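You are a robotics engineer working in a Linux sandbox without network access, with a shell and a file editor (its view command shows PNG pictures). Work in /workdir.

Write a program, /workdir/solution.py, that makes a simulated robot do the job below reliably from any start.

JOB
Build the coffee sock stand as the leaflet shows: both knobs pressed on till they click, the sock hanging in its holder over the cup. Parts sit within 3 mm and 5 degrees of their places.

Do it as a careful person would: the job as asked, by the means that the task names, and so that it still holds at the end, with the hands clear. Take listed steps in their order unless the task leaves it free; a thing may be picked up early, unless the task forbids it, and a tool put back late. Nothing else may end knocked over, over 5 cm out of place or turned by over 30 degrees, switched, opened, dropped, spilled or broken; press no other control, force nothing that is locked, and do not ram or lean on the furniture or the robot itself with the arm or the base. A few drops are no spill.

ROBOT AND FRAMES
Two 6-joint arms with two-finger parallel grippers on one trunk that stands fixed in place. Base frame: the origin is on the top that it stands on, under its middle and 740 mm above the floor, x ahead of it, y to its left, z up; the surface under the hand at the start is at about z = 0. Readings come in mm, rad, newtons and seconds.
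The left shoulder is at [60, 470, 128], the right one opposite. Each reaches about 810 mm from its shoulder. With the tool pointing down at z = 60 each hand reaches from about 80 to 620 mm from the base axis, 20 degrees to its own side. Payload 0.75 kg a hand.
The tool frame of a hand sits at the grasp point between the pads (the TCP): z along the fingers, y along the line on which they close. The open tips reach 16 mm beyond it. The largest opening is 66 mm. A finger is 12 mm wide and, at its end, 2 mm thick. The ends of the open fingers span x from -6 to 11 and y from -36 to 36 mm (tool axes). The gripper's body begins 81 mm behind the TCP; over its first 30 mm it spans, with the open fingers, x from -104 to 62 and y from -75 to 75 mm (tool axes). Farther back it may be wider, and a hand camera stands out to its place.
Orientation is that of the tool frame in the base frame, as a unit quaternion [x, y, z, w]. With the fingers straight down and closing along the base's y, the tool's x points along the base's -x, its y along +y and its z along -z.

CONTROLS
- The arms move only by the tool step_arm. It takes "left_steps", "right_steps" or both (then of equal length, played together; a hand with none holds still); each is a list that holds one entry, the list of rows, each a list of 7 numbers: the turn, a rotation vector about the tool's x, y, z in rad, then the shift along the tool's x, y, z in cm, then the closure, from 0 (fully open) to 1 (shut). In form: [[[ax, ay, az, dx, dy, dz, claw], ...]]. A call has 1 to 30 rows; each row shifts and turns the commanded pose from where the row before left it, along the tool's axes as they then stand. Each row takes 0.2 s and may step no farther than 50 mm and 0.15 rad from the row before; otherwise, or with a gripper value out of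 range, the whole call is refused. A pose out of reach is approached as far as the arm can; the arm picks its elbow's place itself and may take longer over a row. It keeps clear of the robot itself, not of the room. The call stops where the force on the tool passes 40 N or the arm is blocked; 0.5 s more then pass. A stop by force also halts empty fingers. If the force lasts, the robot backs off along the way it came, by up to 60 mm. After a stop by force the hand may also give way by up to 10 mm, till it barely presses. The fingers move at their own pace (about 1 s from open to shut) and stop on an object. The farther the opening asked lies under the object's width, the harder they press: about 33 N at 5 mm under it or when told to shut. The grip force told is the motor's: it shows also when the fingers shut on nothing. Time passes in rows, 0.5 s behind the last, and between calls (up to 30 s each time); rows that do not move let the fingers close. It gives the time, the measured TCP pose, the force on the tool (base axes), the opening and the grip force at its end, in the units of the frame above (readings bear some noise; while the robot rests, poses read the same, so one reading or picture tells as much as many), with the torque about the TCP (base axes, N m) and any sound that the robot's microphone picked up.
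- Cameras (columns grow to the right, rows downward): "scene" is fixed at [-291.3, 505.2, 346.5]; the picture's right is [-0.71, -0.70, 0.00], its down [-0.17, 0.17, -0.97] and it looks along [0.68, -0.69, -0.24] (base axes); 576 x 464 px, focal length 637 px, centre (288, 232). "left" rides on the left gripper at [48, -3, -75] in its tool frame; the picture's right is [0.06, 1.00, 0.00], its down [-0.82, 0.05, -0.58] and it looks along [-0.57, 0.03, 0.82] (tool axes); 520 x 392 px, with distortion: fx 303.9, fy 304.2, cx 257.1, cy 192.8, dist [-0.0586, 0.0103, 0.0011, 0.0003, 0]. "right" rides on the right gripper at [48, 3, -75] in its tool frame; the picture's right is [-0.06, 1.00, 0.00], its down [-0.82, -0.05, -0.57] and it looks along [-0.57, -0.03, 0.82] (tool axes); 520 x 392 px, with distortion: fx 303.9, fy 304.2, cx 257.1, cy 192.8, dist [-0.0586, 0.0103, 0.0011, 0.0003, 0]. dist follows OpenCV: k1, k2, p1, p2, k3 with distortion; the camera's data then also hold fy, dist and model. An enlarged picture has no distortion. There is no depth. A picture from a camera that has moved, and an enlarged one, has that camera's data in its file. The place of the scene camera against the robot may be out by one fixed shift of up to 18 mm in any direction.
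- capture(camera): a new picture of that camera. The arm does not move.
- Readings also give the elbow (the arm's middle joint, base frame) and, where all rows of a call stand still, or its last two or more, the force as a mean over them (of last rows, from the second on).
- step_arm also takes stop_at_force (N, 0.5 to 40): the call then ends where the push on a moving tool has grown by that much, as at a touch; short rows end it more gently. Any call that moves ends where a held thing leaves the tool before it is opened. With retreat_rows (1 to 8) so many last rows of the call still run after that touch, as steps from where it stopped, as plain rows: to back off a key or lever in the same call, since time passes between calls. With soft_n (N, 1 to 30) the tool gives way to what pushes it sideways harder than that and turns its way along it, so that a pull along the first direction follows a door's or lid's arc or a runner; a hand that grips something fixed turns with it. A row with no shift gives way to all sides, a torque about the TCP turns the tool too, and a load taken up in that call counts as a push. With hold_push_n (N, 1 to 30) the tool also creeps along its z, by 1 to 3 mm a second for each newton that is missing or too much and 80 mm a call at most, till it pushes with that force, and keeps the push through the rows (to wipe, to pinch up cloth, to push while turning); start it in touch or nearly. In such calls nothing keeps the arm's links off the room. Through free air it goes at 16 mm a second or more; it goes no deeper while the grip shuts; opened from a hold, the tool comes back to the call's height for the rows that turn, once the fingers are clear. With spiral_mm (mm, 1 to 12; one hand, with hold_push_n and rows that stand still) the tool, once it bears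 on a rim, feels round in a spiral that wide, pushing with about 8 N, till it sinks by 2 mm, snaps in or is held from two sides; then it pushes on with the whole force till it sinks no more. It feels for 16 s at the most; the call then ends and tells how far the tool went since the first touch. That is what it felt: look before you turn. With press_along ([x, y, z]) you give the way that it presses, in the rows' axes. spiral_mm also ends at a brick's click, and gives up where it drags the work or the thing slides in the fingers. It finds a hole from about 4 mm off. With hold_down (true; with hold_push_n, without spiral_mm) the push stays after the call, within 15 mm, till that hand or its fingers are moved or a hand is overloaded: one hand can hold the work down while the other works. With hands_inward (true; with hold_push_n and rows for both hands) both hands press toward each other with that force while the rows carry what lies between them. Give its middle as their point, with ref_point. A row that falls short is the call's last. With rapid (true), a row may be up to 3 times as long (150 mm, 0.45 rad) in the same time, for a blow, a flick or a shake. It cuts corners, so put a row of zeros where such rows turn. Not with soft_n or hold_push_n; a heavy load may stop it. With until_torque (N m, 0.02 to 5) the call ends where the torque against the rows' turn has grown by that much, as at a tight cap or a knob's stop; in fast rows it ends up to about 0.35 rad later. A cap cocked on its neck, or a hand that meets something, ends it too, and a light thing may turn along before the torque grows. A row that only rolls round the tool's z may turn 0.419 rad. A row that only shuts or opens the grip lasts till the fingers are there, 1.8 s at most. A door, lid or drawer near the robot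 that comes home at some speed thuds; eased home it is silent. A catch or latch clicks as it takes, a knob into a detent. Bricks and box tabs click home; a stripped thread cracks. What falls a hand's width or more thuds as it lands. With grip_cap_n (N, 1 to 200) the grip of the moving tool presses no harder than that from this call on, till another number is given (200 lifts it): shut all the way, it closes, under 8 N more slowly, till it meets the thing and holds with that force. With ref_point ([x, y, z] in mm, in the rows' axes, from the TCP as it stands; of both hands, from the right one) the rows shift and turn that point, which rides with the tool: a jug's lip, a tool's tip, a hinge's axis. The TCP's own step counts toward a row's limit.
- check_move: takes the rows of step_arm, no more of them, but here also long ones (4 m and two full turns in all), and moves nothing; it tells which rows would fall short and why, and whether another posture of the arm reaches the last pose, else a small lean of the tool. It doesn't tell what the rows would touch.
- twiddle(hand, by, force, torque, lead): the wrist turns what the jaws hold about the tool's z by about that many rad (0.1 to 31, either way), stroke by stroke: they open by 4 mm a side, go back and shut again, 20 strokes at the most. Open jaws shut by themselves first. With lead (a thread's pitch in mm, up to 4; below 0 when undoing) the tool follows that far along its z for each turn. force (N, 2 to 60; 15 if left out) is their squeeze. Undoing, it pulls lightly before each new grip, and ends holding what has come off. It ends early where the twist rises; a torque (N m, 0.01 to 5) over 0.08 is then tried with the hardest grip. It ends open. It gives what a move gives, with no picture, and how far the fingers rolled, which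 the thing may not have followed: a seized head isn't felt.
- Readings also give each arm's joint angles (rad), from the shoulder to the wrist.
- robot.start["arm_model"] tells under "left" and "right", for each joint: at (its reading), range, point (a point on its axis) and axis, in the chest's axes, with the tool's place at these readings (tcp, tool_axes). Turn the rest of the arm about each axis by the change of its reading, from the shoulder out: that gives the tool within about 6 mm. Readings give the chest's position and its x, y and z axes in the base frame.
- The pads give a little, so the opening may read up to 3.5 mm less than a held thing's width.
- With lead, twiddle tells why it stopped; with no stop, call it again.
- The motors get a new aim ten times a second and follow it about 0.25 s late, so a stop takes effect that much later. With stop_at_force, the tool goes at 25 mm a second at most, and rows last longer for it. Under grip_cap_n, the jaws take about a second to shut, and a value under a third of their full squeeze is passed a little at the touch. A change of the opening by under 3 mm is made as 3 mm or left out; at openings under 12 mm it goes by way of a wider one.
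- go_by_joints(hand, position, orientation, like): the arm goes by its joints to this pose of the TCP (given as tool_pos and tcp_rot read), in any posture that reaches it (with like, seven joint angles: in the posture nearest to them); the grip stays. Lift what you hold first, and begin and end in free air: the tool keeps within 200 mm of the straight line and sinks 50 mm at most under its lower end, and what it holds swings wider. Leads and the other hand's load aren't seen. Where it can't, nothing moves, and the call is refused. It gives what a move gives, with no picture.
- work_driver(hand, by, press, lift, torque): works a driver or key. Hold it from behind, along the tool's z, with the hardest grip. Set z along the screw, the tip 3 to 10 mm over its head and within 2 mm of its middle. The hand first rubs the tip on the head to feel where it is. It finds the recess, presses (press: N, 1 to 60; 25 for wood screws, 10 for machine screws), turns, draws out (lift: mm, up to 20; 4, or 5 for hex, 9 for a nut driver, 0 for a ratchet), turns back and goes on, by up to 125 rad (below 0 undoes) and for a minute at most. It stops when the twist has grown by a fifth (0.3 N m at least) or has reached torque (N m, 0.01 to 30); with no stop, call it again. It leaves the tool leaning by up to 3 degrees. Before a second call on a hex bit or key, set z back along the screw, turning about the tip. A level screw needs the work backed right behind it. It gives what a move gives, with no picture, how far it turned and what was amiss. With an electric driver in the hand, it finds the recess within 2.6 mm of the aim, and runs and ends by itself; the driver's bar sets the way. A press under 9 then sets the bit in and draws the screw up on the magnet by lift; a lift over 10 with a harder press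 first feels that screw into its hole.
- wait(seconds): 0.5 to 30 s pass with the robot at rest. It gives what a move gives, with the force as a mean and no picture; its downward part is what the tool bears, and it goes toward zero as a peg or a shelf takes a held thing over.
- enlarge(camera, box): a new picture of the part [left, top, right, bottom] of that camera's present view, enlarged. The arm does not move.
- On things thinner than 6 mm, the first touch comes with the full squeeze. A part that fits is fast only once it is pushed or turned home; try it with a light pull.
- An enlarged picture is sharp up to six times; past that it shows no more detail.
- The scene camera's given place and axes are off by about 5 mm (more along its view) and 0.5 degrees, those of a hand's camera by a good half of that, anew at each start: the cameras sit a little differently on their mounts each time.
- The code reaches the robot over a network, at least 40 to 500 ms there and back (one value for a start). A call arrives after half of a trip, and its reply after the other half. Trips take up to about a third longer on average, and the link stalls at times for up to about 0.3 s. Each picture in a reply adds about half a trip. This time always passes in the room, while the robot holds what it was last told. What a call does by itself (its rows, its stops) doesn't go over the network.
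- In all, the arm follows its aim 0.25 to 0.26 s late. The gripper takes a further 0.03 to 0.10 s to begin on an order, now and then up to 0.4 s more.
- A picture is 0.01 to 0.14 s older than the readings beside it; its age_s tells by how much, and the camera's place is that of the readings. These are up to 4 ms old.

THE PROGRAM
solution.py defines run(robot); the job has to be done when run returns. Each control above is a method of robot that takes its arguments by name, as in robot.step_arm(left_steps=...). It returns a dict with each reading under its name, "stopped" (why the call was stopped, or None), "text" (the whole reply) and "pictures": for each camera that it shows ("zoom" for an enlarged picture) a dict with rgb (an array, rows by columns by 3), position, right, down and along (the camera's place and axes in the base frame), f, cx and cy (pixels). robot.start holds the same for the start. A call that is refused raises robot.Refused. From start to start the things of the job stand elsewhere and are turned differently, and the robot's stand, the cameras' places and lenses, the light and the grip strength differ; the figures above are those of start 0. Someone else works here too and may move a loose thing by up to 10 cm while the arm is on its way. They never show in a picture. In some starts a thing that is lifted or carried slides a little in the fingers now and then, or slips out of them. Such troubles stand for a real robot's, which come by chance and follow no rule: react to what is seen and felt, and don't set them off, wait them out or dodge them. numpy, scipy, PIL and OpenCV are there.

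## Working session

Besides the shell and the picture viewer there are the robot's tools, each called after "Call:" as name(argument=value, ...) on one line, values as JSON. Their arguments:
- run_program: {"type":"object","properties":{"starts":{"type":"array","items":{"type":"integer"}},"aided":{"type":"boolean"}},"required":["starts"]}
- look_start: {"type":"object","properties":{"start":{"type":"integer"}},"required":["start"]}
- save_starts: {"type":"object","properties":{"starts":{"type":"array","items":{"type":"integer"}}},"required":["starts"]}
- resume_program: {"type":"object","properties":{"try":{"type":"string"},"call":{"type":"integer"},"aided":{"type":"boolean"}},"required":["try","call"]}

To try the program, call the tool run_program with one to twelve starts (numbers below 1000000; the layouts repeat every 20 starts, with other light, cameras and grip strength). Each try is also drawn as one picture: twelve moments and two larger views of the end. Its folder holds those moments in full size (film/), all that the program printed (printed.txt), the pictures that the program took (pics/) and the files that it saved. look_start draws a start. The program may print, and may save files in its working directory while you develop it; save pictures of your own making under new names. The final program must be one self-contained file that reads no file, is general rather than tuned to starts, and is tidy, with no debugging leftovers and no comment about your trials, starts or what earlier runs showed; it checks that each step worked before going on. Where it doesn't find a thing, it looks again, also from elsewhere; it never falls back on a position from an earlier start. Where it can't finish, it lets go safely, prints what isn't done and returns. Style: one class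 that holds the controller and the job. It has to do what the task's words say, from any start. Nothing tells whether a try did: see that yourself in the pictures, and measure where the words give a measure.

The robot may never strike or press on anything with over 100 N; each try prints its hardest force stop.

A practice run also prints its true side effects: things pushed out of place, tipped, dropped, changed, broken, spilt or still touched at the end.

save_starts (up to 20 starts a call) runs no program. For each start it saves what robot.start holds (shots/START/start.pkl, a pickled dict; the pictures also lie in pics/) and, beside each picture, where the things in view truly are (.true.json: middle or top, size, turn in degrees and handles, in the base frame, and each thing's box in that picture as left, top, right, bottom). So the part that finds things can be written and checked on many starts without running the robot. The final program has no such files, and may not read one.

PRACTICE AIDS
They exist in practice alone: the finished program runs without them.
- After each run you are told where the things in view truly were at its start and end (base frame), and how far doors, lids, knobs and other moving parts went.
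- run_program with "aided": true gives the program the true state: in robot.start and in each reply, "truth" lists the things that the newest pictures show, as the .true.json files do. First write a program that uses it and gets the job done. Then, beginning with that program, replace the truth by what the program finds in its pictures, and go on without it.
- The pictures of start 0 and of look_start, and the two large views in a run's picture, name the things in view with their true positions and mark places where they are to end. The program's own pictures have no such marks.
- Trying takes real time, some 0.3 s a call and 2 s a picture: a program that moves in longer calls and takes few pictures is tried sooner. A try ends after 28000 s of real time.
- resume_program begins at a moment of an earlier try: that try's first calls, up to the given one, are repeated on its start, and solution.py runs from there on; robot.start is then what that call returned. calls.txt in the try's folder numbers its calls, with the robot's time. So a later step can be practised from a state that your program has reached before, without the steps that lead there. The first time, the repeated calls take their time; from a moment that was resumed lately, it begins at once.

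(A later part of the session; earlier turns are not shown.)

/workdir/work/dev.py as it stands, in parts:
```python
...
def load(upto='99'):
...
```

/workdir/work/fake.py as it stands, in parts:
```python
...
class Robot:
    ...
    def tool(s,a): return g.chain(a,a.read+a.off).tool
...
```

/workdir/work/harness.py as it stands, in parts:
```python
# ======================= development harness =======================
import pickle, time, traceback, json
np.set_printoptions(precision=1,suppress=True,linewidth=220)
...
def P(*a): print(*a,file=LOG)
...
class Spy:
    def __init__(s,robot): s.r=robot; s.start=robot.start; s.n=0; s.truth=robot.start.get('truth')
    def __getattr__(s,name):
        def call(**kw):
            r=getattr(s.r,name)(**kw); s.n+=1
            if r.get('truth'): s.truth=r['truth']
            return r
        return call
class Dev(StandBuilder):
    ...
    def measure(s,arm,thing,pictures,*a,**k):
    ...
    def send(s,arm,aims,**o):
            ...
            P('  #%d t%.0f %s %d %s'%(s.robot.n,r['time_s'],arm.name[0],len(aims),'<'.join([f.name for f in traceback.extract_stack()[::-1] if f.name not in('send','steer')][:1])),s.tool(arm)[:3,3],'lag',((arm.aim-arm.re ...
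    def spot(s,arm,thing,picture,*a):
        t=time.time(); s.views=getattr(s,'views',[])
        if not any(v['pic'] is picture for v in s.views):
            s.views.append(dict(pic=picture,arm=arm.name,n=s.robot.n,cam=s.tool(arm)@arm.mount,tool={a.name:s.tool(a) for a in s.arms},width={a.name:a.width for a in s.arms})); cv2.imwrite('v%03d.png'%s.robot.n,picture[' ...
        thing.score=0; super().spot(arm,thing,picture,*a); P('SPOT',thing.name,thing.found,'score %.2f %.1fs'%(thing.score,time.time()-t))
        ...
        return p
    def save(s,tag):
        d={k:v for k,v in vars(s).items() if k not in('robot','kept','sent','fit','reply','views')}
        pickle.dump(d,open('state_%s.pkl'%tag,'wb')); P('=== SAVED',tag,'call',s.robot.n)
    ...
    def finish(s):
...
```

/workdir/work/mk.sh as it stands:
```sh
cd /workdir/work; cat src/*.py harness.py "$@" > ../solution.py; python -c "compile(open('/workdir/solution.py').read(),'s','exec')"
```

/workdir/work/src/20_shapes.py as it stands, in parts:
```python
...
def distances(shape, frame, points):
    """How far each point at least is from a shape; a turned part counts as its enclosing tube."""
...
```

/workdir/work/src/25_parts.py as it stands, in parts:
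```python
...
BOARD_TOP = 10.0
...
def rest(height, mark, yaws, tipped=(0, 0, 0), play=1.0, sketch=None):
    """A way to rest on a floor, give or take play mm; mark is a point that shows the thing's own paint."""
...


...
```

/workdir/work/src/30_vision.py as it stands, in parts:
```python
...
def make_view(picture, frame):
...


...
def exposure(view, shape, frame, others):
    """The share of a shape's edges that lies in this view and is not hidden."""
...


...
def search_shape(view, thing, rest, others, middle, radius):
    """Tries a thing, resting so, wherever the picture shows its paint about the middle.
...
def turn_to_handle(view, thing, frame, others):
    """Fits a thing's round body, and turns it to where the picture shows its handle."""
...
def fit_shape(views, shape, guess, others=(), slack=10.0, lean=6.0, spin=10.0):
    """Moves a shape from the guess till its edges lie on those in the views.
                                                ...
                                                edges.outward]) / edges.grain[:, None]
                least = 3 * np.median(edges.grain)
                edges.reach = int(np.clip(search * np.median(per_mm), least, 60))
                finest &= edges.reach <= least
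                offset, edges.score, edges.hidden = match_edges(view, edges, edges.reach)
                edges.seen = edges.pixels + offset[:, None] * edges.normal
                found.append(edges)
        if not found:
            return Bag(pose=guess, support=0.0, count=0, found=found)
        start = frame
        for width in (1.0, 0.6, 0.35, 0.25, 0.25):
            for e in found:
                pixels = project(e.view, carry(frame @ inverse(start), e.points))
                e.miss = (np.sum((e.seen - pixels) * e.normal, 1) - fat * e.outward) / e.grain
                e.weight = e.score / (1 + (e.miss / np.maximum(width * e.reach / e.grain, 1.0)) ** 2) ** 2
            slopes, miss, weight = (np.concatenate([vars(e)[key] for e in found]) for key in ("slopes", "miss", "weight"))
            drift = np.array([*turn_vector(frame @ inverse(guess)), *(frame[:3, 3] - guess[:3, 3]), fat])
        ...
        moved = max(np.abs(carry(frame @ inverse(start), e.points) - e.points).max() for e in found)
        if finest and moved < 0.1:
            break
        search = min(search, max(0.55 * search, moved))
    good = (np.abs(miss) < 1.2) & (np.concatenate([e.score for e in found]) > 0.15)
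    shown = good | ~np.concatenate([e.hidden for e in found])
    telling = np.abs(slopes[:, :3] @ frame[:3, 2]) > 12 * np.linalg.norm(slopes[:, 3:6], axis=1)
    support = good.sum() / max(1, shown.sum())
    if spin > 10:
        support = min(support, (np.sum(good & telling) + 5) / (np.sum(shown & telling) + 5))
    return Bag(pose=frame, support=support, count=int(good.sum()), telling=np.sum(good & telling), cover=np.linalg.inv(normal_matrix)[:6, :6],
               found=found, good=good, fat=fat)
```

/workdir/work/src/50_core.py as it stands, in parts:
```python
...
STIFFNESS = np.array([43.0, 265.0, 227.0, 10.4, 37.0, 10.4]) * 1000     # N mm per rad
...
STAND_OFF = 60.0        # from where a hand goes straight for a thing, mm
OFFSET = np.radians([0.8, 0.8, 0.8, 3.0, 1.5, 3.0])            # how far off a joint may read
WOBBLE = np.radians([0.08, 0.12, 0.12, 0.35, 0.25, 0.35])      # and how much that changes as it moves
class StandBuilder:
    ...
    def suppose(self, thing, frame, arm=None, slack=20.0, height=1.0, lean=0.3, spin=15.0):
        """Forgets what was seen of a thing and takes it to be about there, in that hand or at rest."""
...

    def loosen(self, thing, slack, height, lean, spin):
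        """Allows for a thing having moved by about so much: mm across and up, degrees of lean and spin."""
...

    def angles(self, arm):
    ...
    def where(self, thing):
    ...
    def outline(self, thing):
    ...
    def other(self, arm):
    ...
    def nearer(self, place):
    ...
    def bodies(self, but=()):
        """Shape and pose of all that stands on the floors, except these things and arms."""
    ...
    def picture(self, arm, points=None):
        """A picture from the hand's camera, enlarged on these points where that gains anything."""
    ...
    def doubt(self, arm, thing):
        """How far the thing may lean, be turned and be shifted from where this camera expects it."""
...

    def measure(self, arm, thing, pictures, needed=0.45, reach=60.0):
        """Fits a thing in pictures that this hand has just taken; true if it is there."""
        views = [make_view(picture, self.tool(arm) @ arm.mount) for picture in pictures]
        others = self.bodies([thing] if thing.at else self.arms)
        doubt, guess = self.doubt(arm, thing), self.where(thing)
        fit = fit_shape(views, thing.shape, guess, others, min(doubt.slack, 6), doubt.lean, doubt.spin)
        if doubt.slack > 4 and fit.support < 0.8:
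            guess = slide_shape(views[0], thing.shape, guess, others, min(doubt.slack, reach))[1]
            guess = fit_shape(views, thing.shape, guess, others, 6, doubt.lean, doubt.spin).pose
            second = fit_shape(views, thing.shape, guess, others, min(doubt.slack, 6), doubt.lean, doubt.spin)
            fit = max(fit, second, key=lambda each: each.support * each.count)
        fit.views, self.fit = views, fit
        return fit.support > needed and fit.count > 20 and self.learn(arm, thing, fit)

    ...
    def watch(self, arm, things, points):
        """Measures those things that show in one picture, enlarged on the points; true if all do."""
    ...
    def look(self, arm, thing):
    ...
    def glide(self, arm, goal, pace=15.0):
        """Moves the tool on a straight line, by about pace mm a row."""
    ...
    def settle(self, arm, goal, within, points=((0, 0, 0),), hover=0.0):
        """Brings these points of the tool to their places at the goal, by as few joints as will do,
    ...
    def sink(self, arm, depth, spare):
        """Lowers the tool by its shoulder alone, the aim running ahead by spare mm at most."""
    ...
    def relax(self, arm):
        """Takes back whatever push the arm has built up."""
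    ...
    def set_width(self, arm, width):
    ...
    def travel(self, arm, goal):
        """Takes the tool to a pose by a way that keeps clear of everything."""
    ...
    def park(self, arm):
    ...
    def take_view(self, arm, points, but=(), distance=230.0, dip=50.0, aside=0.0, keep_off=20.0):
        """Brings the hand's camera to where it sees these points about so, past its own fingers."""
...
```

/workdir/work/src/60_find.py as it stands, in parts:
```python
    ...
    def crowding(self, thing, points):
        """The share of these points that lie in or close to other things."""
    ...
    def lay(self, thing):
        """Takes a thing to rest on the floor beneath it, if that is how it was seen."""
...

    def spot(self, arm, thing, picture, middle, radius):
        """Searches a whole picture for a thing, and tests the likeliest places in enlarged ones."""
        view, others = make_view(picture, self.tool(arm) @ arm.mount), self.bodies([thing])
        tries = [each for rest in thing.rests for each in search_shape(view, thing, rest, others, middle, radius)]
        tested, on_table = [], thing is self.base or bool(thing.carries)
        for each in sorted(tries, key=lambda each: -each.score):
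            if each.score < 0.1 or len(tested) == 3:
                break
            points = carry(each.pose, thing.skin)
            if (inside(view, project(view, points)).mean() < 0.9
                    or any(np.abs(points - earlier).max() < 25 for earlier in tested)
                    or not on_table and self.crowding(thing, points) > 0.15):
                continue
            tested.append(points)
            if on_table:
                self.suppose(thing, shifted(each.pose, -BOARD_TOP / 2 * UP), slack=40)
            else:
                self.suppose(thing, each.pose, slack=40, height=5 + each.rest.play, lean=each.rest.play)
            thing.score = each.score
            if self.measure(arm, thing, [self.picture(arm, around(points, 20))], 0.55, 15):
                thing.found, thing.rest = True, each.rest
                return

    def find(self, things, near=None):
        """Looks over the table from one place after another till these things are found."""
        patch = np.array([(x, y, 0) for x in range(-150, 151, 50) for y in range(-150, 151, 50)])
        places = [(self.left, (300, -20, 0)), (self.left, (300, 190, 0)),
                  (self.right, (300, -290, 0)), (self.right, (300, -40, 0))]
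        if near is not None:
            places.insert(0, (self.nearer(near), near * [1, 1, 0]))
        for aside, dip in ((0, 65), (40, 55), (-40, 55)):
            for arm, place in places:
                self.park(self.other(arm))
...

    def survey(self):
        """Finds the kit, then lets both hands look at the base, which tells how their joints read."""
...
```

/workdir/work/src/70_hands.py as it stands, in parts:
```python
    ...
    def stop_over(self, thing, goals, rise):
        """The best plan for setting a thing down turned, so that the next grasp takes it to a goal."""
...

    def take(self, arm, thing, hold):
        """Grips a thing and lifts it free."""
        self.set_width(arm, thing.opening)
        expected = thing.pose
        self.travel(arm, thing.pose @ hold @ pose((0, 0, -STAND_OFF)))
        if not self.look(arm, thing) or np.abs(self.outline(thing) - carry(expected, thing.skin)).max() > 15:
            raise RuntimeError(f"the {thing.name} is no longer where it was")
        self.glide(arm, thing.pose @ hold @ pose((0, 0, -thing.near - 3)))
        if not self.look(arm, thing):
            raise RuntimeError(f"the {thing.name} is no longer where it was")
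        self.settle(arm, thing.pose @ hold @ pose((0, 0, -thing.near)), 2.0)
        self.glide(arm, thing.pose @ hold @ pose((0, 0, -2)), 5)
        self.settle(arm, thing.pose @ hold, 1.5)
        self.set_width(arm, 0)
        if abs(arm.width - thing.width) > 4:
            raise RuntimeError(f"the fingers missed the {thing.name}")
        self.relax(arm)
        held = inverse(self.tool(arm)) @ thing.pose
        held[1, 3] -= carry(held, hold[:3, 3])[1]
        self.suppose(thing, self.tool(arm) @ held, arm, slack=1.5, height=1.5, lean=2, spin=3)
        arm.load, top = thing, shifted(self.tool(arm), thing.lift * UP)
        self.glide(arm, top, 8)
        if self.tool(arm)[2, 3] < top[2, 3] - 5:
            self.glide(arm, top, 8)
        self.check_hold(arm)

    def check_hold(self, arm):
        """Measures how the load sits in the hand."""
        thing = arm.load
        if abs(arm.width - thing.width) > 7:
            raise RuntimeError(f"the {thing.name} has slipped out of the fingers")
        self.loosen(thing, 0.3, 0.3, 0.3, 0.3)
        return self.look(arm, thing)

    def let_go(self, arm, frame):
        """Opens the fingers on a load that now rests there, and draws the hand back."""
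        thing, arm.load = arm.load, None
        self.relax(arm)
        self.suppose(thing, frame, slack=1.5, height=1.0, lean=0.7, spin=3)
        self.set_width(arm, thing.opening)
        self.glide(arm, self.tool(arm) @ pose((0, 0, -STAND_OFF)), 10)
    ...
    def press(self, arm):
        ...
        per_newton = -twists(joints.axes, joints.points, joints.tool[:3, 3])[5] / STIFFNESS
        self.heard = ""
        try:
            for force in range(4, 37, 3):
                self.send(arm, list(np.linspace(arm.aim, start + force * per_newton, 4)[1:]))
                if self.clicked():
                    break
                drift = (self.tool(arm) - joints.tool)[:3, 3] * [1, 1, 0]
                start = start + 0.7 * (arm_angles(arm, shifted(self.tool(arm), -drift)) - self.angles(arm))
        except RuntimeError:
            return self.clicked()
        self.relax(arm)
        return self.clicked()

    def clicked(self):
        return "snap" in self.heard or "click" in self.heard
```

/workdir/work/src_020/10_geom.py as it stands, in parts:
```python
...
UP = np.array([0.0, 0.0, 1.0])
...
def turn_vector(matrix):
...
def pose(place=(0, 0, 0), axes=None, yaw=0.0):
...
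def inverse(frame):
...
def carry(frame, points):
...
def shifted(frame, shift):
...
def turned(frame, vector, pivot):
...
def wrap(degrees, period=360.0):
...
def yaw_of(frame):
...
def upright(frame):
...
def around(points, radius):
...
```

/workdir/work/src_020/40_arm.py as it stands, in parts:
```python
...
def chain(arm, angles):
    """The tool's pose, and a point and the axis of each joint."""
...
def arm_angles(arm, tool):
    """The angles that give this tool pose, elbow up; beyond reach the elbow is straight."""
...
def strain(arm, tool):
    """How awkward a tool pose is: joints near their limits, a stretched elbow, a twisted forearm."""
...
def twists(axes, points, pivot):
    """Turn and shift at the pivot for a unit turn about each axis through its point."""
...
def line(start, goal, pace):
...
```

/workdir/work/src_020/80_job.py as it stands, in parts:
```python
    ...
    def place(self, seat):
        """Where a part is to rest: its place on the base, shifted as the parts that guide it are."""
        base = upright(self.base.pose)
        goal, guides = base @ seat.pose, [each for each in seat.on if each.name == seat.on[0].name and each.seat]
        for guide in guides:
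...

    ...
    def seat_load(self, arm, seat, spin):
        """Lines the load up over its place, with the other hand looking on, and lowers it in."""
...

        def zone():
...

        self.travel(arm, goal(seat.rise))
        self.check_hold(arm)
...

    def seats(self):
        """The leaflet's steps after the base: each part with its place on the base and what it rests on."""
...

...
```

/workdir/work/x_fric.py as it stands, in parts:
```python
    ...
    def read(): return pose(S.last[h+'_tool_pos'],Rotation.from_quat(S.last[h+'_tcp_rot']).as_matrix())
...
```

```bash
cd /workdir/work; python - <<'E'
s=open('src/60_find.py').read()
a=s.index('    def spot('); b=s.index('    def find(')
s=s[:a]+'''    def spot(self, arm, thing, picture, middle, radius):
        """Searches a whole picture for a thing, and tests the likeliest places in enlarged ones."""
        view, others = make_view(picture, self.tool(arm) @ arm.mount), self.bodies([thing])
        tries = [each for rest in thing.rests for each in search_shape(view, thing, rest, others, middle, radius)]
        tested, on_table = [], thing is self.base or bool(thing.carries)
        for each in sorted(tries, key=lambda each: -each.score):
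            if each.score < 0.14 or len(tested) == 4:
                break
            frame, points = each.pose, carry(each.pose, thing.skin)
            if (any(np.abs(points - earlier).max() < 25 for earlier in tested)
                    or exposure(view, each.rest.sketch or thing.shape, frame, others) < 0.7
                    or not on_table and self.crowding(thing, points) > 0.2):
                continue
            tested.append(points)
            if each.rest.sketch:
                points = np.vstack([carry(frame @ pose(yaw=yaw), thing.skin) for yaw in range(0, 360, 45)])
            elif fit_shape([view], thing.shape, frame, others, 8, 5, 12).support < 0.4:
                continue
            enlarged = self.picture(arm, around(points, 20))
            if each.rest.sketch:
                frame = turn_to_handle(make_view(enlarged, view.frame), thing, frame, others)
            if on_table:
                self.suppose(thing, shifted(frame, -BOARD_TOP / 2 * UP), slack=40)
            else:
                self.suppose(thing, frame, slack=40, height=5 + each.rest.play, lean=each.rest.play)
            thing.score = each.score
            if self.measure(arm, thing, [enlarged], 0.5, 15):
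                thing.found, thing.rest = True, each.rest
                return

'''+s[b:]
s=s.replace('''    def survey(self):''','''    def locate(self, thing):
        """Has a close look at a thing that lies loose, and searches for it if it is not there."""
        for aside in (0, 45, -45, 0):
            if not thing.found:
                self.find([thing], thing.pose[:3, 3])
                self.lay(thing)
            arm = self.nearer(thing.pose[:3, 3])
            self.park(self.other(arm))
            self.take_view(arm, self.outline(thing), [thing], 230 if thing is not self.base else 280, 55, aside)
            thing.found = self.look(arm, thing)
            if thing.found:
                return
        raise RuntimeError(f"the {thing.name} is not seen well")

    def survey(self):''')
open('src/60_find.py','w').write(s)

s=open('src/30_vision.py').read()
s=s.replace('''    if spin > 10:
        support = min(support, (np.sum(good & telling) + 5) / (np.sum(shown & telling) + 5))
    return Bag(pose=frame, support=support, count=int(good.sum()), telling=np.sum(good & telling),''','''    if spin > 10 and len(shape) > 1 and np.ptp([part.frame[:2, 3] for part in shape]) > 1:
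        support = min(support, np.sum(good & telling) / (np.sum(shown & telling) + 3))
    return Bag(pose=frame, support=support, count=int(good.sum()),''')
open('src/30_vision.py','w').write(s)

s=open('src/70_hands.py').read()
a=s.index('    def take('); 
s=s[:a]+'''    def take(self, arm, thing, hold):
        """Grips a thing and lifts it free."""
        self.park(self.other(arm))
        self.set_width(arm, thing.opening)
        expected = self.outline(thing)
        self.travel(arm, thing.pose @ hold @ pose((0, 0, -STAND_OFF)))
        if not self.look(arm, thing) or np.abs(self.outline(thing) - expected).max() > 20:
            raise RuntimeError(f"the {thing.name} is no longer where it was")
        self.glide(arm, thing.pose @ hold @ pose((0, 0, -thing.near - 3)))
        if not self.look(arm, thing):
            self.draw_back(arm, thing)
            raise RuntimeError(f"the {thing.name} is no longer where it was")
        self.settle(arm, thing.pose @ hold @ pose((0, 0, -thing.near)), 2.0)
        self.glide(arm, thing.pose @ hold @ pose((0, 0, -2)), 5)
        self.settle(arm, thing.pose @ hold, 1.5)
        self.set_width(arm, 0)
        self.relax(arm)
        if abs(arm.width - thing.width) > 4:
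            self.draw_back(arm, thing)
            raise RuntimeError(f"the fingers missed the {thing.name}")
        held = inverse(self.tool(arm)) @ thing.pose
        held[1, 3] -= carry(held, hold[:3, 3])[1]
        thing.home, thing.seat, arm.load = thing.pose, None, thing
        self.suppose(thing, self.tool(arm) @ held, arm, slack=1.5, height=1.5, lean=2, spin=3)
        top = shifted(self.tool(arm), thing.lift * UP)
        self.glide(arm, top, 8)
        if self.tool(arm)[2, 3] < top[2, 3] - 5:
            self.glide(arm, top, 8)
        self.check_hold(arm)

    def holds(self, arm):
        """Whether the load is still in the fingers; measures how it sits there."""
        thing, known = arm.load, self.cover.copy()
        if abs(arm.width - thing.width) > 7:
            return False
        self.loosen(thing, 0.3, 0.3, 0.3, 0.3)
        if self.look(arm, thing):
            return True
        self.loosen(thing, 6, 6, 12, 12)
        if self.look(arm, thing):
            return True
        self.cover = known
        return arm.width > 4

    def check_hold(self, arm):
        if not self.holds(arm):
            raise RuntimeError(f"the {arm.load.name} has slipped out of the fingers")

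    def draw_back(self, arm, thing):
        self.set_width(arm, thing.opening)
        self.glide(arm, self.tool(arm) @ pose((0, 0, -STAND_OFF)), 10)

    def let_go(self, arm, frame):
        """Opens the fingers on a load that now rests there, and draws the hand back."""
        thing = arm.load
        self.relax(arm)
        arm.load = None
        self.suppose(thing, frame, slack=1.5, height=1.0, lean=0.7, spin=3)
        self.draw_back(arm, thing)

    def lower(self, arm, frame):
        """Lowers the load till it rests about there, and lets it go."""
        thing = arm.load
        self.sink(arm, self.where(thing)[2, 3] - frame[2, 3] + 4, 5)
        now = self.where(thing)
        spin = turn_vector(now @ inverse(frame)) * UP
        self.let_go(arm, shifted(turned(frame, spin, frame[:3, 3]), (now - frame)[:3, 3] * [1, 1, 0]))
        self.loosen(thing, 3, 0, 0, 3)

    def set_down(self, arm, frame):
        thing = arm.load
        self.travel(arm, shifted(frame, thing.lift * UP) @ inverse(thing.pose))
        self.check_hold(arm)
        self.glide(arm, shifted(frame, 6 * UP) @ inverse(thing.pose), 8)
        self.lower(arm, frame)

    def press(self, arm):
        """Pushes straight down, harder and harder, till there is a click."""
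        joints, start = chain(arm, self.angles(arm)), arm.aim
        per_newton = -twists(joints.axes, joints.points, joints.tool[:3, 3])[5] / STIFFNESS
        for force in range(4, 37, 3):
            if self.clicked():
                break
            try:
                self.send(arm, list(np.linspace(arm.aim, start + force * per_newton, 4)[1:]))
            except RuntimeError:
                break
            drift = (self.tool(arm) - joints.tool)[:3, 3] * [1, 1, 0]
            start = start + 0.7 * (arm_angles(arm, shifted(self.tool(arm), -drift)) - self.angles(arm))
        self.relax(arm)

    def clicked(self):
        return "snap" in self.heard or "click" in self.heard

    def recover(self):
        """Brings both hands clear after a mishap; a load that is still in its hand stays there."""
        for arm in self.arms:
            self.relax(arm)
            if arm.load and not self.holds(arm):
                thing, arm.load = arm.load, None
                self.suppose(thing, self.where(thing))
                thing.found = False
                self.draw_back(arm, thing)
            if not arm.load:
                self.park(arm)

'''
open('src/70_hands.py','w').write(s)

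s=open('src/80_job.py').read()
s=s.replace('''        base = upright(self.base.pose)
''','''        base = upright(self.base.pose) @ pose(yaw=0 if abs(wrap(yaw_of(self.base.pose) - WORK_TURN)) < 90 else 180)
''')
a=s.index('        self.travel(arm, goal(seat.rise))'); b=s.index('    def seats(')
s=s[:a]+'''        self.heard = ""
        self.travel(arm, goal(seat.rise))
        self.check_hold(arm)
        self.take_view(eye, zone(), [thing, *seat.on], seat.distance, seat.dip, keep_off=35)
        zoom = around(zone(), 10)
        for attempt in range(6):
            if not any([self.watch(hand, seat.on, zoom) for hand in (eye, arm)]):
                self.base.doubted = True
                raise RuntimeError(f"the place for the {thing.name} is not seen")
            self.glide(arm, goal(thing.entry + 12), 8)
            self.watch(arm, [*seat.on, thing], zoom)
            self.watch(eye, [*seat.on, thing], zoom)
            for _ in range(4):
                met = self.settle(arm, goal(thing.entry), seat.within, carry(thing.pose, seat.keys), hover=7)
                before = carry(self.where(thing), seat.keys)
                self.watch(eye, [thing], zoom)
                if met and np.abs(carry(self.where(thing), seat.keys) - before)[:, :2].max() < seat.within:
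                    break
            self.sink(arm, self.misfit(thing, seat).over - thing.entry + 6, 9)
            self.loosen(thing, 0.3, 1.0, 0.3, 0.3)
            self.watch(eye, [thing], zoom)
            if self.clicked() or self.misfit(thing, seat).over < max(thing.entry - 3, 2.5):
                break
            self.relax(arm)
            self.glide(arm, goal(thing.entry + 25), 8)
            self.check_hold(arm)
        else:
            raise RuntimeError(f"the {thing.name} does not go into its place")
        if thing.name == "knob":
            self.press(arm)
        elif self.misfit(thing, seat).over > 3:
            self.glide(arm, goal(1), 4)
            self.sink(arm, self.misfit(thing, seat).over + 1.5, 5)
        self.watch(eye, [thing], zoom)
        self.let_go(arm, self.place(seat) @ pose(yaw=spin))
        self.loosen(thing, 0.5, 2, 1, 1)
        self.watch(eye, [*seat.on, thing], zoom)

    def sits(self, thing, seat):
        misfit = self.misfit(thing, seat)
        return misfit.beside < 2.5 and misfit.over < 2.5 and misfit.lean < 4 and misfit.spin < 4

    def install(self, thing, seat):
        """One try at bringing a part to its place, from wherever it is."""
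        if not thing.arm:
            self.locate(thing)
            goals = [self.place(seat) @ pose(yaw=spin) for spin in thing.spins]
            plan = self.plan(thing, thing.pose, goals, seat.rise)
            first = self.stop_over(thing, goals, seat.rise) if plan.cost > 7 else Bag(total=np.inf)
            if first.total + 2 < plan.cost:
                self.take(first.arm, thing, first.hold)
                return self.set_down(first.arm, first.goal)
            if plan.cost == np.inf:
                raise RuntimeError(f"no way to take the {thing.name} to its place")
            self.take(plan.arm, thing, plan.hold)
        arm = thing.arm
        spin = min(thing.spins, key=lambda spin: strain(arm, self.place(seat) @ pose(yaw=spin) @ inverse(thing.pose)))
        if not thing.arm is None and 'plan' in vars():
            spin = yaw_of(inverse(self.place(seat)) @ plan.goal)
        self.seat_load(arm, seat, spin)
        thing.seat = seat if self.clicked() or self.sits(thing, seat) else None
        for each in (self.other(arm), arm):
            self.park(each)

    def board_gap(self, frame):
        """How far the base would be from the boards if it stood there."""
        points = carry(frame, self.base.skin) * [1, 1, 0] + UP * BOARD_TOP / 2
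        return min(distances(board.shape, board.pose, points).min() for board in self.boards)

    def set_base(self):
        """One try at sliding the base between the boards, to where both hands reach all round it."""
        base = self.base
        if base.arm:
            self.lower(base.arm, pose(self.where(base)[:3, 3] * [1, 1, 0], yaw=yaw_of(self.where(base))))
        self.locate(base)
        start = pose(base.pose[:3, 3] * [1, 1, 0], yaw=yaw_of(base.pose))
        yaw = yaw_of(start) + wrap(WORK_TURN - yaw_of(start), 180)
        goal = max((pose((WORK_AHEAD, y, 0), yaw=yaw) for y in range(-160, 161, 5)), key=self.board_gap)
        if np.abs(carry(start, base.skin) - carry(goal, base.skin)).max() < 18:
            base.seat = Bag(pose=np.eye(4))
            return
        vias = [start[:3, 3], *(goal[:3, 3] + (x, y, 0) for x in (0, -40, 40, 80, 120) for y in range(-30, 31, 10))]
        routes = [[start, pose(via, start[:3, :3]), pose(via, goal[:3, :3]), goal] for via in vias]

        def cost(route):
            frames = [frame for a, b in zip(route, route[1:]) for frame in line(a, b, 20.0)]
            return sum(0.5 + max(0.0, 12 - self.board_gap(frame)) ** 2 / 20 for frame in frames)

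        route = min(routes, key=cost)
        plan = self.plan(base, base.pose, [goal], base.lift)
        if plan.cost == np.inf:
            raise RuntimeError("no way to move the base")
        self.take(plan.arm, base, plan.hold)
        for last, stop in zip(route, route[1:]):
            if not np.allclose(last, stop):
                self.glide(plan.arm, shifted(stop, base.lift * UP) @ plan.hold, 12)
                self.loosen(base, 2, 2, 2, 6)
                self.check_hold(plan.arm)
        self.lower(plan.arm, goal)

'''+s[b:]
s+='''
    def persist(self, thing, step, *details):
        """Repeats a step, recovering from each mishap, till the thing is in its place."""
        for _ in range(6):
            try:
                step(*details)
            except (RuntimeError, self.robot.Refused) as trouble:
                print(f"{trouble}; trying again")
                self.recover()
            if thing.seat:
                return
        raise RuntimeError(f"the {thing.name} could not be put in its place")

    def build(self):
        self.survey()
        self.persist(self.base, self.set_base)
        for thing, seat in self.seats():
            self.persist(thing, self.install, thing, seat)
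'''
open('src/80_job.py','w').write(s)
s=open('src/50_core.py').read()
s=s.replace('''OFFSET = np.radians''','''WORK_AHEAD, WORK_TURN = 235.0, 19.0     # where the base is easiest to build on: mm, degrees
OFFSET = np.radians''',1)
open('src/50_core.py','w').write(s)
s=open('harness.py').read()
s=s.replace('''    def __getattr__(s,name):
''','''    def __getattr__(s,name):
        if name=='Refused': return s.r.Refused
''')
s=s.replace('''    def save(s,tag):''','''    def persist(s,thing,step,*a):
        s.save(sum(bool(t.seat) for t in s.things)); super().persist(thing,step,*a)
    def recover(s):
        P('TROUBLE',traceback.format_exc().strip().split('\\n')[-1],[f.name for f in traceback.extract_tb(sys.exc_info()[2])][1:]); super().recover()
    def save(s,tag):''').replace("import pickle, time,","import sys, pickle, time,")
open('harness.py','w').write(s)
E
cat > x_all.py <<'E'
def run(robot):
    s=Dev(robot)
    try: s.build()
    except Exception: P(traceback.format_exc()); print(traceback.format_exc()[-150:])
    s.finish()
E
sh mk.sh x_all.py; (OMP_NUM_THREADS=1 python fake.py 2 > /tmp/o2.txt 2>&1 &); time OMP_NUM_THREADS=1 python fake.py 0; grep -v '^  #' /tmp/fk0/log.txt | grep -E "TROUBLE|PLAN|Err|File|FAIL" | cut -c1-130;  cat /tmp/o2.txt
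```

```text
the cup has slipped out of the fingers; trying again
the cup has slipped out of the fingers; trying again
not found: cup; trying again
not found: cup; trying again
not found: cup; trying again
not found: cup; trying again
, line 1604, in persist
    raise RuntimeError(f"the {thing.name} could not be put in its place")
RuntimeError: the cup could not be put in its place

calls 394 time 352 base [ 233. -107.    0.] -161
  post [74.9 -0.2 30.9] 30 0.0;  post [-74.8  -0.1  30.9] 0 0.0;  knob [ -94.  -297.6   10.2] 71 0.0;  knob [-148.8 -278.7   10.2] 71 0.0;  cup [-108.5 -178.7   80. ] 66 0.0;  holder [ 76.8 230.6  20. ] 75 0.0;  sock [-46.2 216.5 110. ] 75 0.0;PLAN base right cost 0.1 az 172 dip 90 [ 0.9 -0.8  1.2  0.   1.2 -0.9] az 34 dip 90 [ 1.  -1.1  1.7 -0.   1.   0.4] 0.0s
PLAN post left cost 0.8 az -0 dip 55 [-1.1 -1.3  1.4  0.6  1.2 -1.3] az -71 dip 55 [-1.1 -0.9  0.9 -0.1  1.   0.1] 0.1s
PLAN post left cost 0.7 az -45 dip 55 [-0.7 -1.6  1.8 -0.   0.7  0.1] az -86 dip 55 [-1.4 -0.9  0.9 -0.1  1.   0.1] 0.1s
PLAN cup left cost 1.7 az -105 dip 48 [-0.7 -1.1  1.8 -1.   0.8  1.8] az -56 dip 48 [-1.3 -0.9  1.3  0.5  0.5 -0.7] 0.9s
#152 L cup FAIL s0.00 n204 sl10 su-1 [0. 0. 0.] [0. 0. 0.] -> (277.8 95.9 44.9) y-95.0 t0.0 T(276 79 39 -95 0)
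#152 L cup FAIL s0.00 n204 sl27 su-1 [0. 0. 0.] [0. 0. 0.] -> (277.8 95.9 44.9) y-95.0 t0.0 T(276 79 39 -95 0)
#153 L cup FAIL s0.00 n159 sl47 su-1 [0. 0. 0.] [0. 0. 0.] -> (277.8 95.9 44.9) y-95.0 t0.0 T(276 79 39 -95 0)
#153 L cup FAIL s0.00 n159 sl53 su-1 [0. 0. 0.] [0. 0. 0.] -> (277.8 95.9 44.9) y-95.0 t0.0 T(276 79 39 -95 0)
TROUBLE RuntimeError: the cup has slipped out of the fingers ['install', 'take', 'check_hold']
#155 L cup FAIL s0.00 n204 sl10 su-1 [0. 0. 0.] [0. 0. 0.] -> (277.8 95.9 44.9) y-95.0 t0.0 T(276 79 39 -95 0)
#155 L cup FAIL s0.00 n204 sl27 su-1 [0. 0. 0.] [0. 0. 0.] -> (277.8 95.9 44.9) y-95.0 t0.0 T(276 79 39 -95 0)
#156 L cup FAIL s0.00 n159 sl47 su-1 [0. 0. 0.] [0. 0. 0.] -> (277.8 95.9 44.9) y-95.0 t0.0 T(276 79 39 -95 0)
#156 L cup FAIL s0.00 n159 sl53 su-1 [0. 0. 0.] [0. 0. 0.] -> (277.8 95.9 44.9) y-95.0 t0.0 T(276 79 39 -95 0)
#164 L cup FAIL s0.95 n348 sl121 su37 [-0.1 -0.   0.9] [-10.1  21.6  39.4] -> (288.0 74.3 5.0) y-96.0 t0.0 T(276 79 39 -95 0)
#167 L cup FAIL s0.96 n266 sl121 su37 [-0.  -0.1  1. ] [-10.3   1.1  39.4] -> (288.1 95.2 5.0) y-96.0 t0.0 T(276 79 39 -95 0)
#170 L cup FAIL s0.94 n353 sl122 su36 [-0.  -0.   0.9] [-13.3  32.4  39.2] -> (291.4 63.3 5.0) y-96.0 t0.0 T(276 79 39 -95 0)
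PLAN cup left cost 1.6 az -105 dip 48 [-0.7 -1.2  1.7 -0.9  0.9  1.7] az -56 dip 48 [-1.3 -0.9  1.3  0.5  0.5 -0.7] 1.1s
#191 L cup FAIL s0.00 n207 sl10 su-1 [0. 0. 0.] [0. 0. 0.] -> (277.7 96.5 78.7) y-95.0 t0.0 T(276 79 39 -95 0)
#191 L cup FAIL s0.00 n207 sl27 su-1 [0. 0. 0.] [0. 0. 0.] -> (277.7 96.5 78.7) y-95.0 t0.0 T(276 79 39 -95 0)
#192 L cup FAIL s0.00 n159 sl47 su-1 [0. 0. 0.] [0. 0. 0.] -> (277.7 96.5 78.7) y-95.0 t0.0 T(276 79 39 -95 0)
#192 L cup FAIL s0.00 n159 sl53 su-1 [0. 0. 0.] [0. 0. 0.] -> (277.7 96.5 78.7) y-95.0 t0.0 T(276 79 39 -95 0)
TROUBLE RuntimeError: the cup has slipped out of the fingers ['install', 'take', 'check_hold']
#194 L cup FAIL s0.00 n207 sl10 su-1 [0. 0. 0.] [0. 0. 0.] -> (277.7 96.5 78.7) y-95.0 t0.0 T(276 79 39 -95 0)
#194 L cup FAIL s0.00 n207 sl27 su-1 [0. 0. 0.] [0. 0. 0.] -> (277.7 96.5 78.7) y-95.0 t0.0 T(276 79 39 -95 0)
#195 L cup FAIL s0.00 n158 sl47 su-1 [0. 0. 0.] [0. 0. 0.] -> (277.7 96.5 78.7) y-95.0 t0.0 T(276 79 39 -95 0)
#195 L cup FAIL s0.00 n158 sl53 su-1 [0. 0. 0.] [0. 0. 0.] -> (277.7 96.5 78.7) y-95.0 t0.0 T(276 79 39 -95 0)
#203 L cup FAIL s0.95 n391 sl122 su132 [-0.  -0.   0.9] [-5.6 51.2 73.8] -> (283.7 44.8 5.0) y-96.0 t0.0 T(276 79 39 -95 0)
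#206 L cup FAIL s0.95 n292 sl121 su134 [-0.1 -0.1  0.9] [-11.7   1.3  73.9] -> (289.6 95.0 5.0) y-96.0 t0.0 T(276 79 39 -95 0)
#209 L cup FAIL s0.95 n394 sl122 su128 [-0.  -0.1  0.9] [-31.   61.3  73.8] -> (309.3 34.5 5.0) y-96.0 t0.0
#215 R cup FAIL s0.95 n386 sl122 su123 [ 0.1 -0.   0.9] [-26.4 -85.6  73.8] -> (304.3 183.2 5.0) y-96.0 t0.0
#219 L cup FAIL s0.98 n501 sl122 su124 [-0.1 -0.   0.9] [-73.5  20.   74. ] -> (351.9 76.1 5.0) y-96.0 t0.0
#220 L cup FAIL s0.17 n40 sl122 su-1 [0. 0. 0.] [0. 0. 0.] -> (330.1 38.5 5.0) y-9.0 t0.0
#223 L cup FAIL s0.98 n359 sl121 su135 [-0.  -0.1  0.9] [-49.3  19.2  74.2] -> (327.3 77.0 5.0) y-96.0 t0.0
#226 L cup FAIL s0.22 n256 sl122 su-1 [0. 0. 0.] [0. 0. 0.] -> (352.3 60.1 5.0) y-171.0 t0.0
#235 L cup FAIL s0.94 n428 sl121 su131 [-0. -0.  1.] [ 6.4 85.8 73.8] -> (271.5 10.0 5.0) y-96.0 t0.0
#238 L cup FAIL s0.93 n294 sl121 su135 [-0.  -0.   0.9] [33.5 27.7 73.7] -> (244.1 68.4 5.0) y-96.0 t0.0 T(276 79 39 -95 0)
#241 L cup FAIL s0.03 n357 sl122 su-1 [0. 0. 0.] [0. 0. 0.] -> (276.9 3.3 5.0) y-96.0 t0.0
#247 R cup FAIL s0.11 n47 sl122 su-1 [0. 0. 0.] [0. 0. 0.] -> (368.2 109.5 5.0) y-159.0 t0.0
TROUBLE RuntimeError: not found: cup ['install', 'locate', 'find']
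#255 L cup FAIL s0.96 n294 sl121 su134 [-0.  -0.1  1. ] [-10.4   2.1  73.9] -> (288.3 94.3 5.0) y-96.0 t0.0 T(276 79 39 -95 0)
#258 L cup FAIL s0.95 n393 sl122 su128 [-0.  -0.1  0.9] [-31.   61.2  73.7] -> (309.3 34.5 5.0) y-96.0 t0.0
#264 R cup FAIL s0.95 n389 sl122 su123 [ 0.1 -0.   0.9] [-27.7 -88.4  73.7] -> (305.6 186.1 5.0) y-96.0 t0.0
#268 L cup FAIL s0.97 n438 sl121 su129 [-0.  -0.1  0.9] [-53.8   9.1  74. ] -> (332.0 87.2 5.0) y-96.0 t0.0
#271 L cup FAIL s0.98 n360 sl121 su135 [-0.  -0.1  0.9] [-49.3  19.2  74.1] -> (327.3 77.0 5.0) y-96.0 t0.0
#274 L cup FAIL s0.22 n257 sl122 su-1 [0. 0. 0.] [0. 0. 0.] -> (352.3 60.1 5.0) y-171.0 t0.0
#283 L cup FAIL s0.94 n361 sl122 su129 [-0. -0.  1.] [24.7 90.8 73.6] -> (252.9 4.8 5.0) y-96.0 t0.0
#286 L cup FAIL s0.90 n293 sl121 su135 [-0.  -0.   0.9] [33.5 27.7 73.8] -> (244.1 68.4 5.0) y-96.0 t0.0 T(276 79 39 -95 0)
#289 L cup FAIL s0.07 n356 sl122 su-1 [0. 0. 0.] [0. 0. 0.] -> (276.9 3.3 5.0) y-96.0 t0.0
#295 R cup FAIL s0.11 n26 sl122 su-1 [0. 0. 0.] [0. 0. 0.] -> (368.2 109.5 5.0) y-138.0 t0.0
TROUBLE RuntimeError: not found: cup ['install', 'locate', 'find']
#303 L cup FAIL s0.96 n294 sl121 su134 [-0.  -0.1  1. ] [-10.4   2.1  74. ] -> (288.3 94.3 5.0) y-96.0 t0.0 T(276 79 39 -95 0)
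#306 L cup FAIL s0.95 n393 sl122 su128 [-0.  -0.1  0.9] [-31.   61.2  73.7] -> (309.3 34.5 5.0) y-96.0 t0.0
#312 R cup FAIL s0.95 n391 sl122 su126 [0. 0. 1.] [-27.9 -89.5  74.5] -> (305.6 186.1 5.0) y-96.0 t0.0
#316 L cup FAIL s0.98 n436 sl121 su128 [-0.  -0.   0.9] [-51.3   8.7  73.9] -> (329.5 87.6 5.0) y-96.0 t0.0
#319 L cup FAIL s0.98 n360 sl121 su135 [-0.  -0.1  0.9] [-49.3  19.2  74.1] -> (327.3 77.0 5.0) y-96.0 t0.0
#322 L cup FAIL s0.20 n258 sl122 su-1 [0. 0. 0.] [0. 0. 0.] -> (352.3 60.1 5.0) y-171.0 t0.0
#331 L cup FAIL s0.94 n361 sl122 su129 [-0. -0.  1.] [24.8 90.8 73.6] -> (252.9 4.8 5.0) y-96.0 t0.0
#334 L cup FAIL s0.90 n293 sl121 su134 [ 0.  -0.   0.9] [33.5 27.7 73.7] -> (244.1 68.4 5.0) y-96.0 t0.0 T(276 79 39 -95 0)
#337 L cup FAIL s0.11 n358 sl122 su-1 [0. 0. 0.] [0. 0. 0.] -> (276.9 3.3 5.0) y-96.0 t0.0
#343 R cup FAIL s0.12 n28 sl122 su-1 [0. 0. 0.] [0. 0. 0.] -> (368.2 109.5 5.0) y-141.0 t0.0
TROUBLE RuntimeError: not found: cup ['install', 'locate', 'find']
#351 L cup FAIL s0.96 n294 sl121 su134 [-0.  -0.1  0.9] [-10.4   2.1  73.9] -> (288.3 94.3 5.0) y-96.0 t0.0 T(276 79 39 -95 0)
#354 L cup FAIL s0.95 n393 sl122 su128 [-0.  -0.1  0.9] [-31.   61.2  73.7] -> (309.3 34.5 5.0) y-96.0 t0.0
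#360 R cup FAIL s0.95 n385 sl122 su123 [ 0.1 -0.   0.9] [-26.4 -85.6  73.8] -> (304.3 183.2 5.0) y-96.0 t0.0
#364 L cup FAIL s0.97 n438 sl121 su129 [-0.  -0.1  0.9] [-53.8   9.1  74. ] -> (332.0 87.2 5.0) y-96.0 t0.0
#367 L cup FAIL s0.98 n359 sl121 su135 [-0.  -0.1  0.9] [-49.3  19.2  74.2] -> (327.3 77.0 5.0) y-96.0 t0.0
#370 L cup FAIL s0.13 n257 sl122 su-1 [0. 0. 0.] [0. 0. 0.] -> (352.3 60.1 5.0) y-171.0 t0.0
#379 L cup FAIL s0.94 n361 sl122 su129 [-0. -0.  1.] [24.8 90.8 73.6] -> (252.9 4.8 5.0) y-96.0 t0.0
#382 L cup FAIL s0.90 n293 sl121 su135 [-0.  -0.   0.9] [33.5 27.7 73.7] -> (244.1 68.4 5.0) y-96.0 t0.0 T(276 79 39 -95 0)
#385 L cup FAIL s0.07 n357 sl122 su-1 [0. 0. 0.] [0. 0. 0.] -> (276.9 3.3 5.0) y-96.0 t0.0
#391 R cup FAIL s0.00 n21 sl122 su-1 [0. 0. 0.] [0. 0. 0.] -> (368.2 109.5 5.0) y-135.0 t0.0
TROUBLE RuntimeError: not found: cup ['install', 'locate', 'find']
  File "/workdir/solution.py", line 1700, in run
  File "/workdir/solution.py", line 1610, in build
  File "/workdir/solution.py", line 1685, in persist
  File "/workdir/solution.py", line 1604, in persist
    raise RuntimeError(f"the {thing.name} could not be put in its place")
RuntimeError: the cup could not be put in its place
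the cup has slipped out of the fingers; trying again
not found: cup; trying again
not found: cup; trying again
not found: cup; trying again
not found: cup; trying again
not found: cup; trying again
, line 1604, in persist
    raise RuntimeError(f"the {thing.name} could not be put in its place")
RuntimeError: the cup could not be put in its place

calls 400 time 397 base [234.  -8.   0.] 19
  post [-75.3   0.2  30.8] -164 0.0;  post [75.4  0.  30.9] -165 0.0;  knob [140.2 282.7  10.2] -109 0.0;  knob [195.1 264.   10.2] -109 0.0;  cup [149.3 172.8  45. ] 84 0.0;  holder [  -8.9 -244.4   20. ] -104 0.0;  sock [ 112.9 -228.5  110. ] -104 0.0;
real	3m48.923s
user	3m41.575s
sys	0m2.638s
```

```bash
cd /workdir/work; grep -h -E "PLAN|set_width" ../runs/01[89]_start8/log.txt ../runs/020_start8/log.txt | cut -c1-120 | grep -A4 "PLAN cup l" | head -12; grep -h "set_width" ../runs/020_start8/log.txt | awk '{print $NF}' | tr '\n' ' '; python - <<'E'
s=open('src/30_vision.py').read()
s=s.replace('''    if spin > 10 and len(shape) > 1 and np.ptp([part.frame[:2, 3] for part in shape]) > 1:
        support = min(support, np.sum(good & telling) / (np.sum(shown & telling) + 3))
    return Bag(pose=frame, support=support, count=int(good.sum()),''','''    if spin > 10:
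        support = min(support, (np.sum(good & telling) + 5) / (np.sum(shown & telling) + 5))
    return Bag(pose=frame, support=support, count=int(good.sum()), telling=np.sum(good & telling),''')
s=s.replace("return Bag(pose=guess, support=0.0, count=0, found=found)","return Bag(pose=guess, support=0.0, count=0, telling=0, found=found)")
open('src/30_vision.py','w').write(s)
s=open('src/50_core.py').read()
s=s.replace("needed=0.45, reach=60.0):","needed=0.45, new=False):").replace("min(doubt.slack, reach))[1]","min(doubt.slack, 15 if new else 60))[1]")
s=s.replace('''        return fit.support > needed and fit.count > 20 and self.learn''','''        if new and hasattr(thing, "handle") and fit.telling < 12:
            return False
        return fit.support > needed and fit.count > 20 and self.learn''')
open('src/50_core.py','w').write(s)
s=open('src/60_find.py').read()
s=s.replace("[enlarged], 0.5, 15)","[enlarged], 0.5, new=True)")
open('src/60_find.py','w').write(s)
E
sh mk.sh x_all.py; (OMP_NUM_THREADS=1 python fake.py 2 > /tmp/o2.txt 2>&1 &); time OMP_NUM_THREADS=1 python fake.py 0; sleep 20; cat /tmp/o2.txt; for n in 0 2; do echo; grep -v '^  #' /tmp/fk$n/log.txt | grep -E "TROUBLE|PLAN|Err|File" | cut -c1-130 | head -20; done
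```

```text
PLAN cup left cost 7.5 az 57 dip 90 [-1.  -1.2  1.7  0.   1.  -0.2] az 161 dip 90 [-1.3 -0.7  0.8 -0.   1.4  2.2] 0.2s
PLAN cup left cost 7.5 az 57 dip 90 [-1.  -1.2  1.7  0.   1.  -0.2] az 161 dip 90 [-1.3 -0.7  0.8 -0.   1.4  2.2] 0.2s
PLAN cup left cost 0.0 az 57 dip 90 [-1.  -1.2  1.7  0.   1.   0.3] az 57 dip 90 [-1.  -1.2  1.7  0.   1.   0.3] 0.0s
PLAN cup left cost 7.6 az 87 dip 90 [-1.  -1.2  1.7  0.   1.  -0.7] az 161 dip 90 [-1.3 -0.7  0.8 -0.   1.4  2.2] 0.2s
PLAN cup left cost 7.6 az 117 dip 90 [-1.  -1.2  1.7  0.   1.  -1.2] az 161 dip 90 [-1.3 -0.7  0.8 -0.   1.4  2.2] 0.3s
PLAN cup left cost 7.7 az 147 dip 90 [-1.  -1.2  1.7 -0.   1.  -1.8] az 161 dip 90 [-1.3 -0.7  0.8 -0.   1.4  2.2] 0.4s
PLAN cup left cost 7.8 az 177 dip 90 [-1.  -1.2  1.7 -0.   1.  -2.3] az 161 dip 90 [-1.3 -0.7  0.8 -0.   1.4  2.2] 0.4s
PLAN cup left cost 8.5 az -153 dip 90 [-1.  -1.2  1.8 -0.   1.  -2.8] az 161 dip 90 [-1.3 -0.7  0.8 -0.   1.4  2.2] 0.4s
PLAN cup none 0.3s
PLAN cup left cost 7.8 az -93 dip 90 [-1.  -1.2  1.8 -0.   1.   2.4] az 161 dip 90 [-1.3 -0.7  0.8 -0.   1.4  2.2] 0.3s
PLAN cup left cost 7.7 az -63 dip 90 [-1.  -1.2  1.8 -0.   1.   1.9] az 161 dip 90 [-1.3 -0.7  0.8 -0.   1.4  2.2] 0.3s
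PLAN cup left cost 7.6 az -33 dip 90 [-1.  -1.2  1.7  0.   1.   1.3] az 161 dip 90 [-1.3 -0.7  0.8 -0.   1.4  2.2] 0.4s
33.8 14.0 66.0 33.8 44.0 23.8 66.0 44.4 65.6 44.4 24.8 44.2 35.8 13.2 66.0 36.0 calls 333 time 326 base [ 233. -107.    0.] -161
  post [74.9 -0.2 30.9] 30 0.0;  post [-74.8  -0.1  30.9] 0 0.0;  knob [-74.8   0.  217.8] -60 0.0;  knob [ 75.   -0.2 217.7] -90 0.0;  cup [ 0.2 -1.1 30.7] 115 0.0;  holder [ -0.   -0.2 206.9] 180 0.0;  sock [ -1.   -1.1 217.1] 115 0.0;calls 339 time 336 base [234.  -8.   0.] 19
  post [-75.3   0.2  30.8] -164 0.0;  post [75.4  0.  30.9] -165 0.0;  knob [ 75.5   0.2 217.7] 135 0.0;  knob [-75.1   0.4 217.8] 75 0.0;  cup [ 0.2  1.3 30.2] -65 0.0;  holder [  0.    0.3 206.9] 0 0.0;  sock [  0.7   1.  218.6] -65 0.0;
PLAN base right cost 0.1 az 172 dip 90 [ 0.9 -0.8  1.2  0.   1.2 -0.9] az 34 dip 90 [ 1.  -1.1  1.7 -0.   1.   0.4] 0.0s
PLAN post left cost 0.8 az -0 dip 55 [-1.1 -1.3  1.4  0.6  1.2 -1.3] az -71 dip 55 [-1.1 -0.9  0.9 -0.1  1.   0.1] 0.1s
PLAN post left cost 0.7 az -45 dip 55 [-0.7 -1.6  1.8 -0.   0.7  0.1] az -86 dip 55 [-1.4 -0.9  0.9 -0.1  1.   0.1] 0.1s
PLAN cup left cost 1.7 az -105 dip 48 [-0.7 -1.1  1.8 -1.   0.8  1.8] az -56 dip 48 [-1.3 -0.9  1.3  0.5  0.5 -0.7] 0.9s
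PLAN holder right cost 0.2 az 114 dip 90 [ 0.6 -1.8  2.5  0.   0.9  1.8] az 37 dip 90 [ 1.  -1.3  1.3 -0.   1.6  0.4] 0.2s
PLAN knob left cost 5.4 az 60 dip 45 [-1.3 -0.9  1.7  0.5  1.5 -2.6] az -71 dip 45 [-1.1 -1.   1.1 -0.1  0.8  0.2] 0.4s
PLAN knob left cost 5.5 az 75 dip 45 [-1.1 -0.8  1.5  0.5  1.6 -2.6] az -86 dip 45 [-1.4 -1.   1.  -0.1  0.8  0.2] 0.4s
PLAN sock right cost 0.5 az -15 dip 74 [ 0.5 -1.6  2.  -0.2  1.  -1.1] az 25 dip 74 [ 1.  -1.5  1.5 -0.2  1.3 -1.3] 0.0s

PLAN base right cost 0.1 az 13 dip 90 [ 1.  -0.8  1.1 -0.   1.3  0.9] az 34 dip 90 [ 1.2 -0.9  1.2 -0.   1.2  0.6] 0.0s
PLAN post left cost 0.2 az -0 dip 55 [-0.8 -1.4  1.7  0.5  1.  -1.1] az -56 dip 55 [-1.1 -1.2  1.4  0.1  0.8 -0.2] 0.1s
PLAN post left cost 0.0 az -31 dip 55 [-0.4 -1.7  1.9 -0.1  0.7  0.1] az -86 dip 55 [-1.3 -1.2  1.4 -0.1  0.8  0.2] 0.1s
PLAN cup left cost 3.5 az 63 dip 55 [-1.  -0.9  1.4  0.5  1.5 -2.3] az -86 dip 55 [-1.2 -1.1  1.7 -0.4  0.5  0.6] 1.3s
PLAN holder right cost 0.4 az -67 dip 75 [ 0.9 -1.3  2.  -0.3  1.   2.3] az 37 dip 75 [ 1.2 -1.1  1.1 -0.1  1.4  0.6] 0.2s
PLAN knob left cost 4.4 az 60 dip 60 [-1.  -1.3  2.1  0.5  1.1 -2.4] az -56 dip 60 [-1.1 -1.2  1.2  0.1  1.  -0.1] 0.6s
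PLAN knob left cost 4.6 az 90 dip 60 [-0.8 -1.1  1.7  0.4  1.3 -2.5] az -86 dip 60 [-1.3 -1.2  1.2 -0.1  1.1  0.2] 0.5s
PLAN sock right cost 0.8 az 25 dip 58 [ 0.6 -1.4  1.9 -0.1  0.6 -1. ] az 63 dip 59 [ 1.1 -1.4  1.4  0.   1.  -1.3] 0.0s
real	0m56.047s
user	0m52.604s
sys	0m1.757s
```

```bash
cd /workdir/work; cat > sm.sh <<'E'
# usage: sm.sh RUN -> short summary per start
for d in /workdir/runs/$1*; do echo "== $(basename $d) $(grep -c '^#.*FAIL' $d/log.txt) fails, last $(grep '^  #' $d/log.txt | tail -1 | awk '{print $1,$2}'), saved $(grep SAVED $d/log.txt | awk '{printf "%s:%s ",$3,$5}')"; grep -E "TROUBLE|^[A-Za-z]*Error|STOP" $d/log.txt | cut -c1-170 | head -${N:-8}; done
E
sh mk.sh x_all.py
```

```text
(no output)
```

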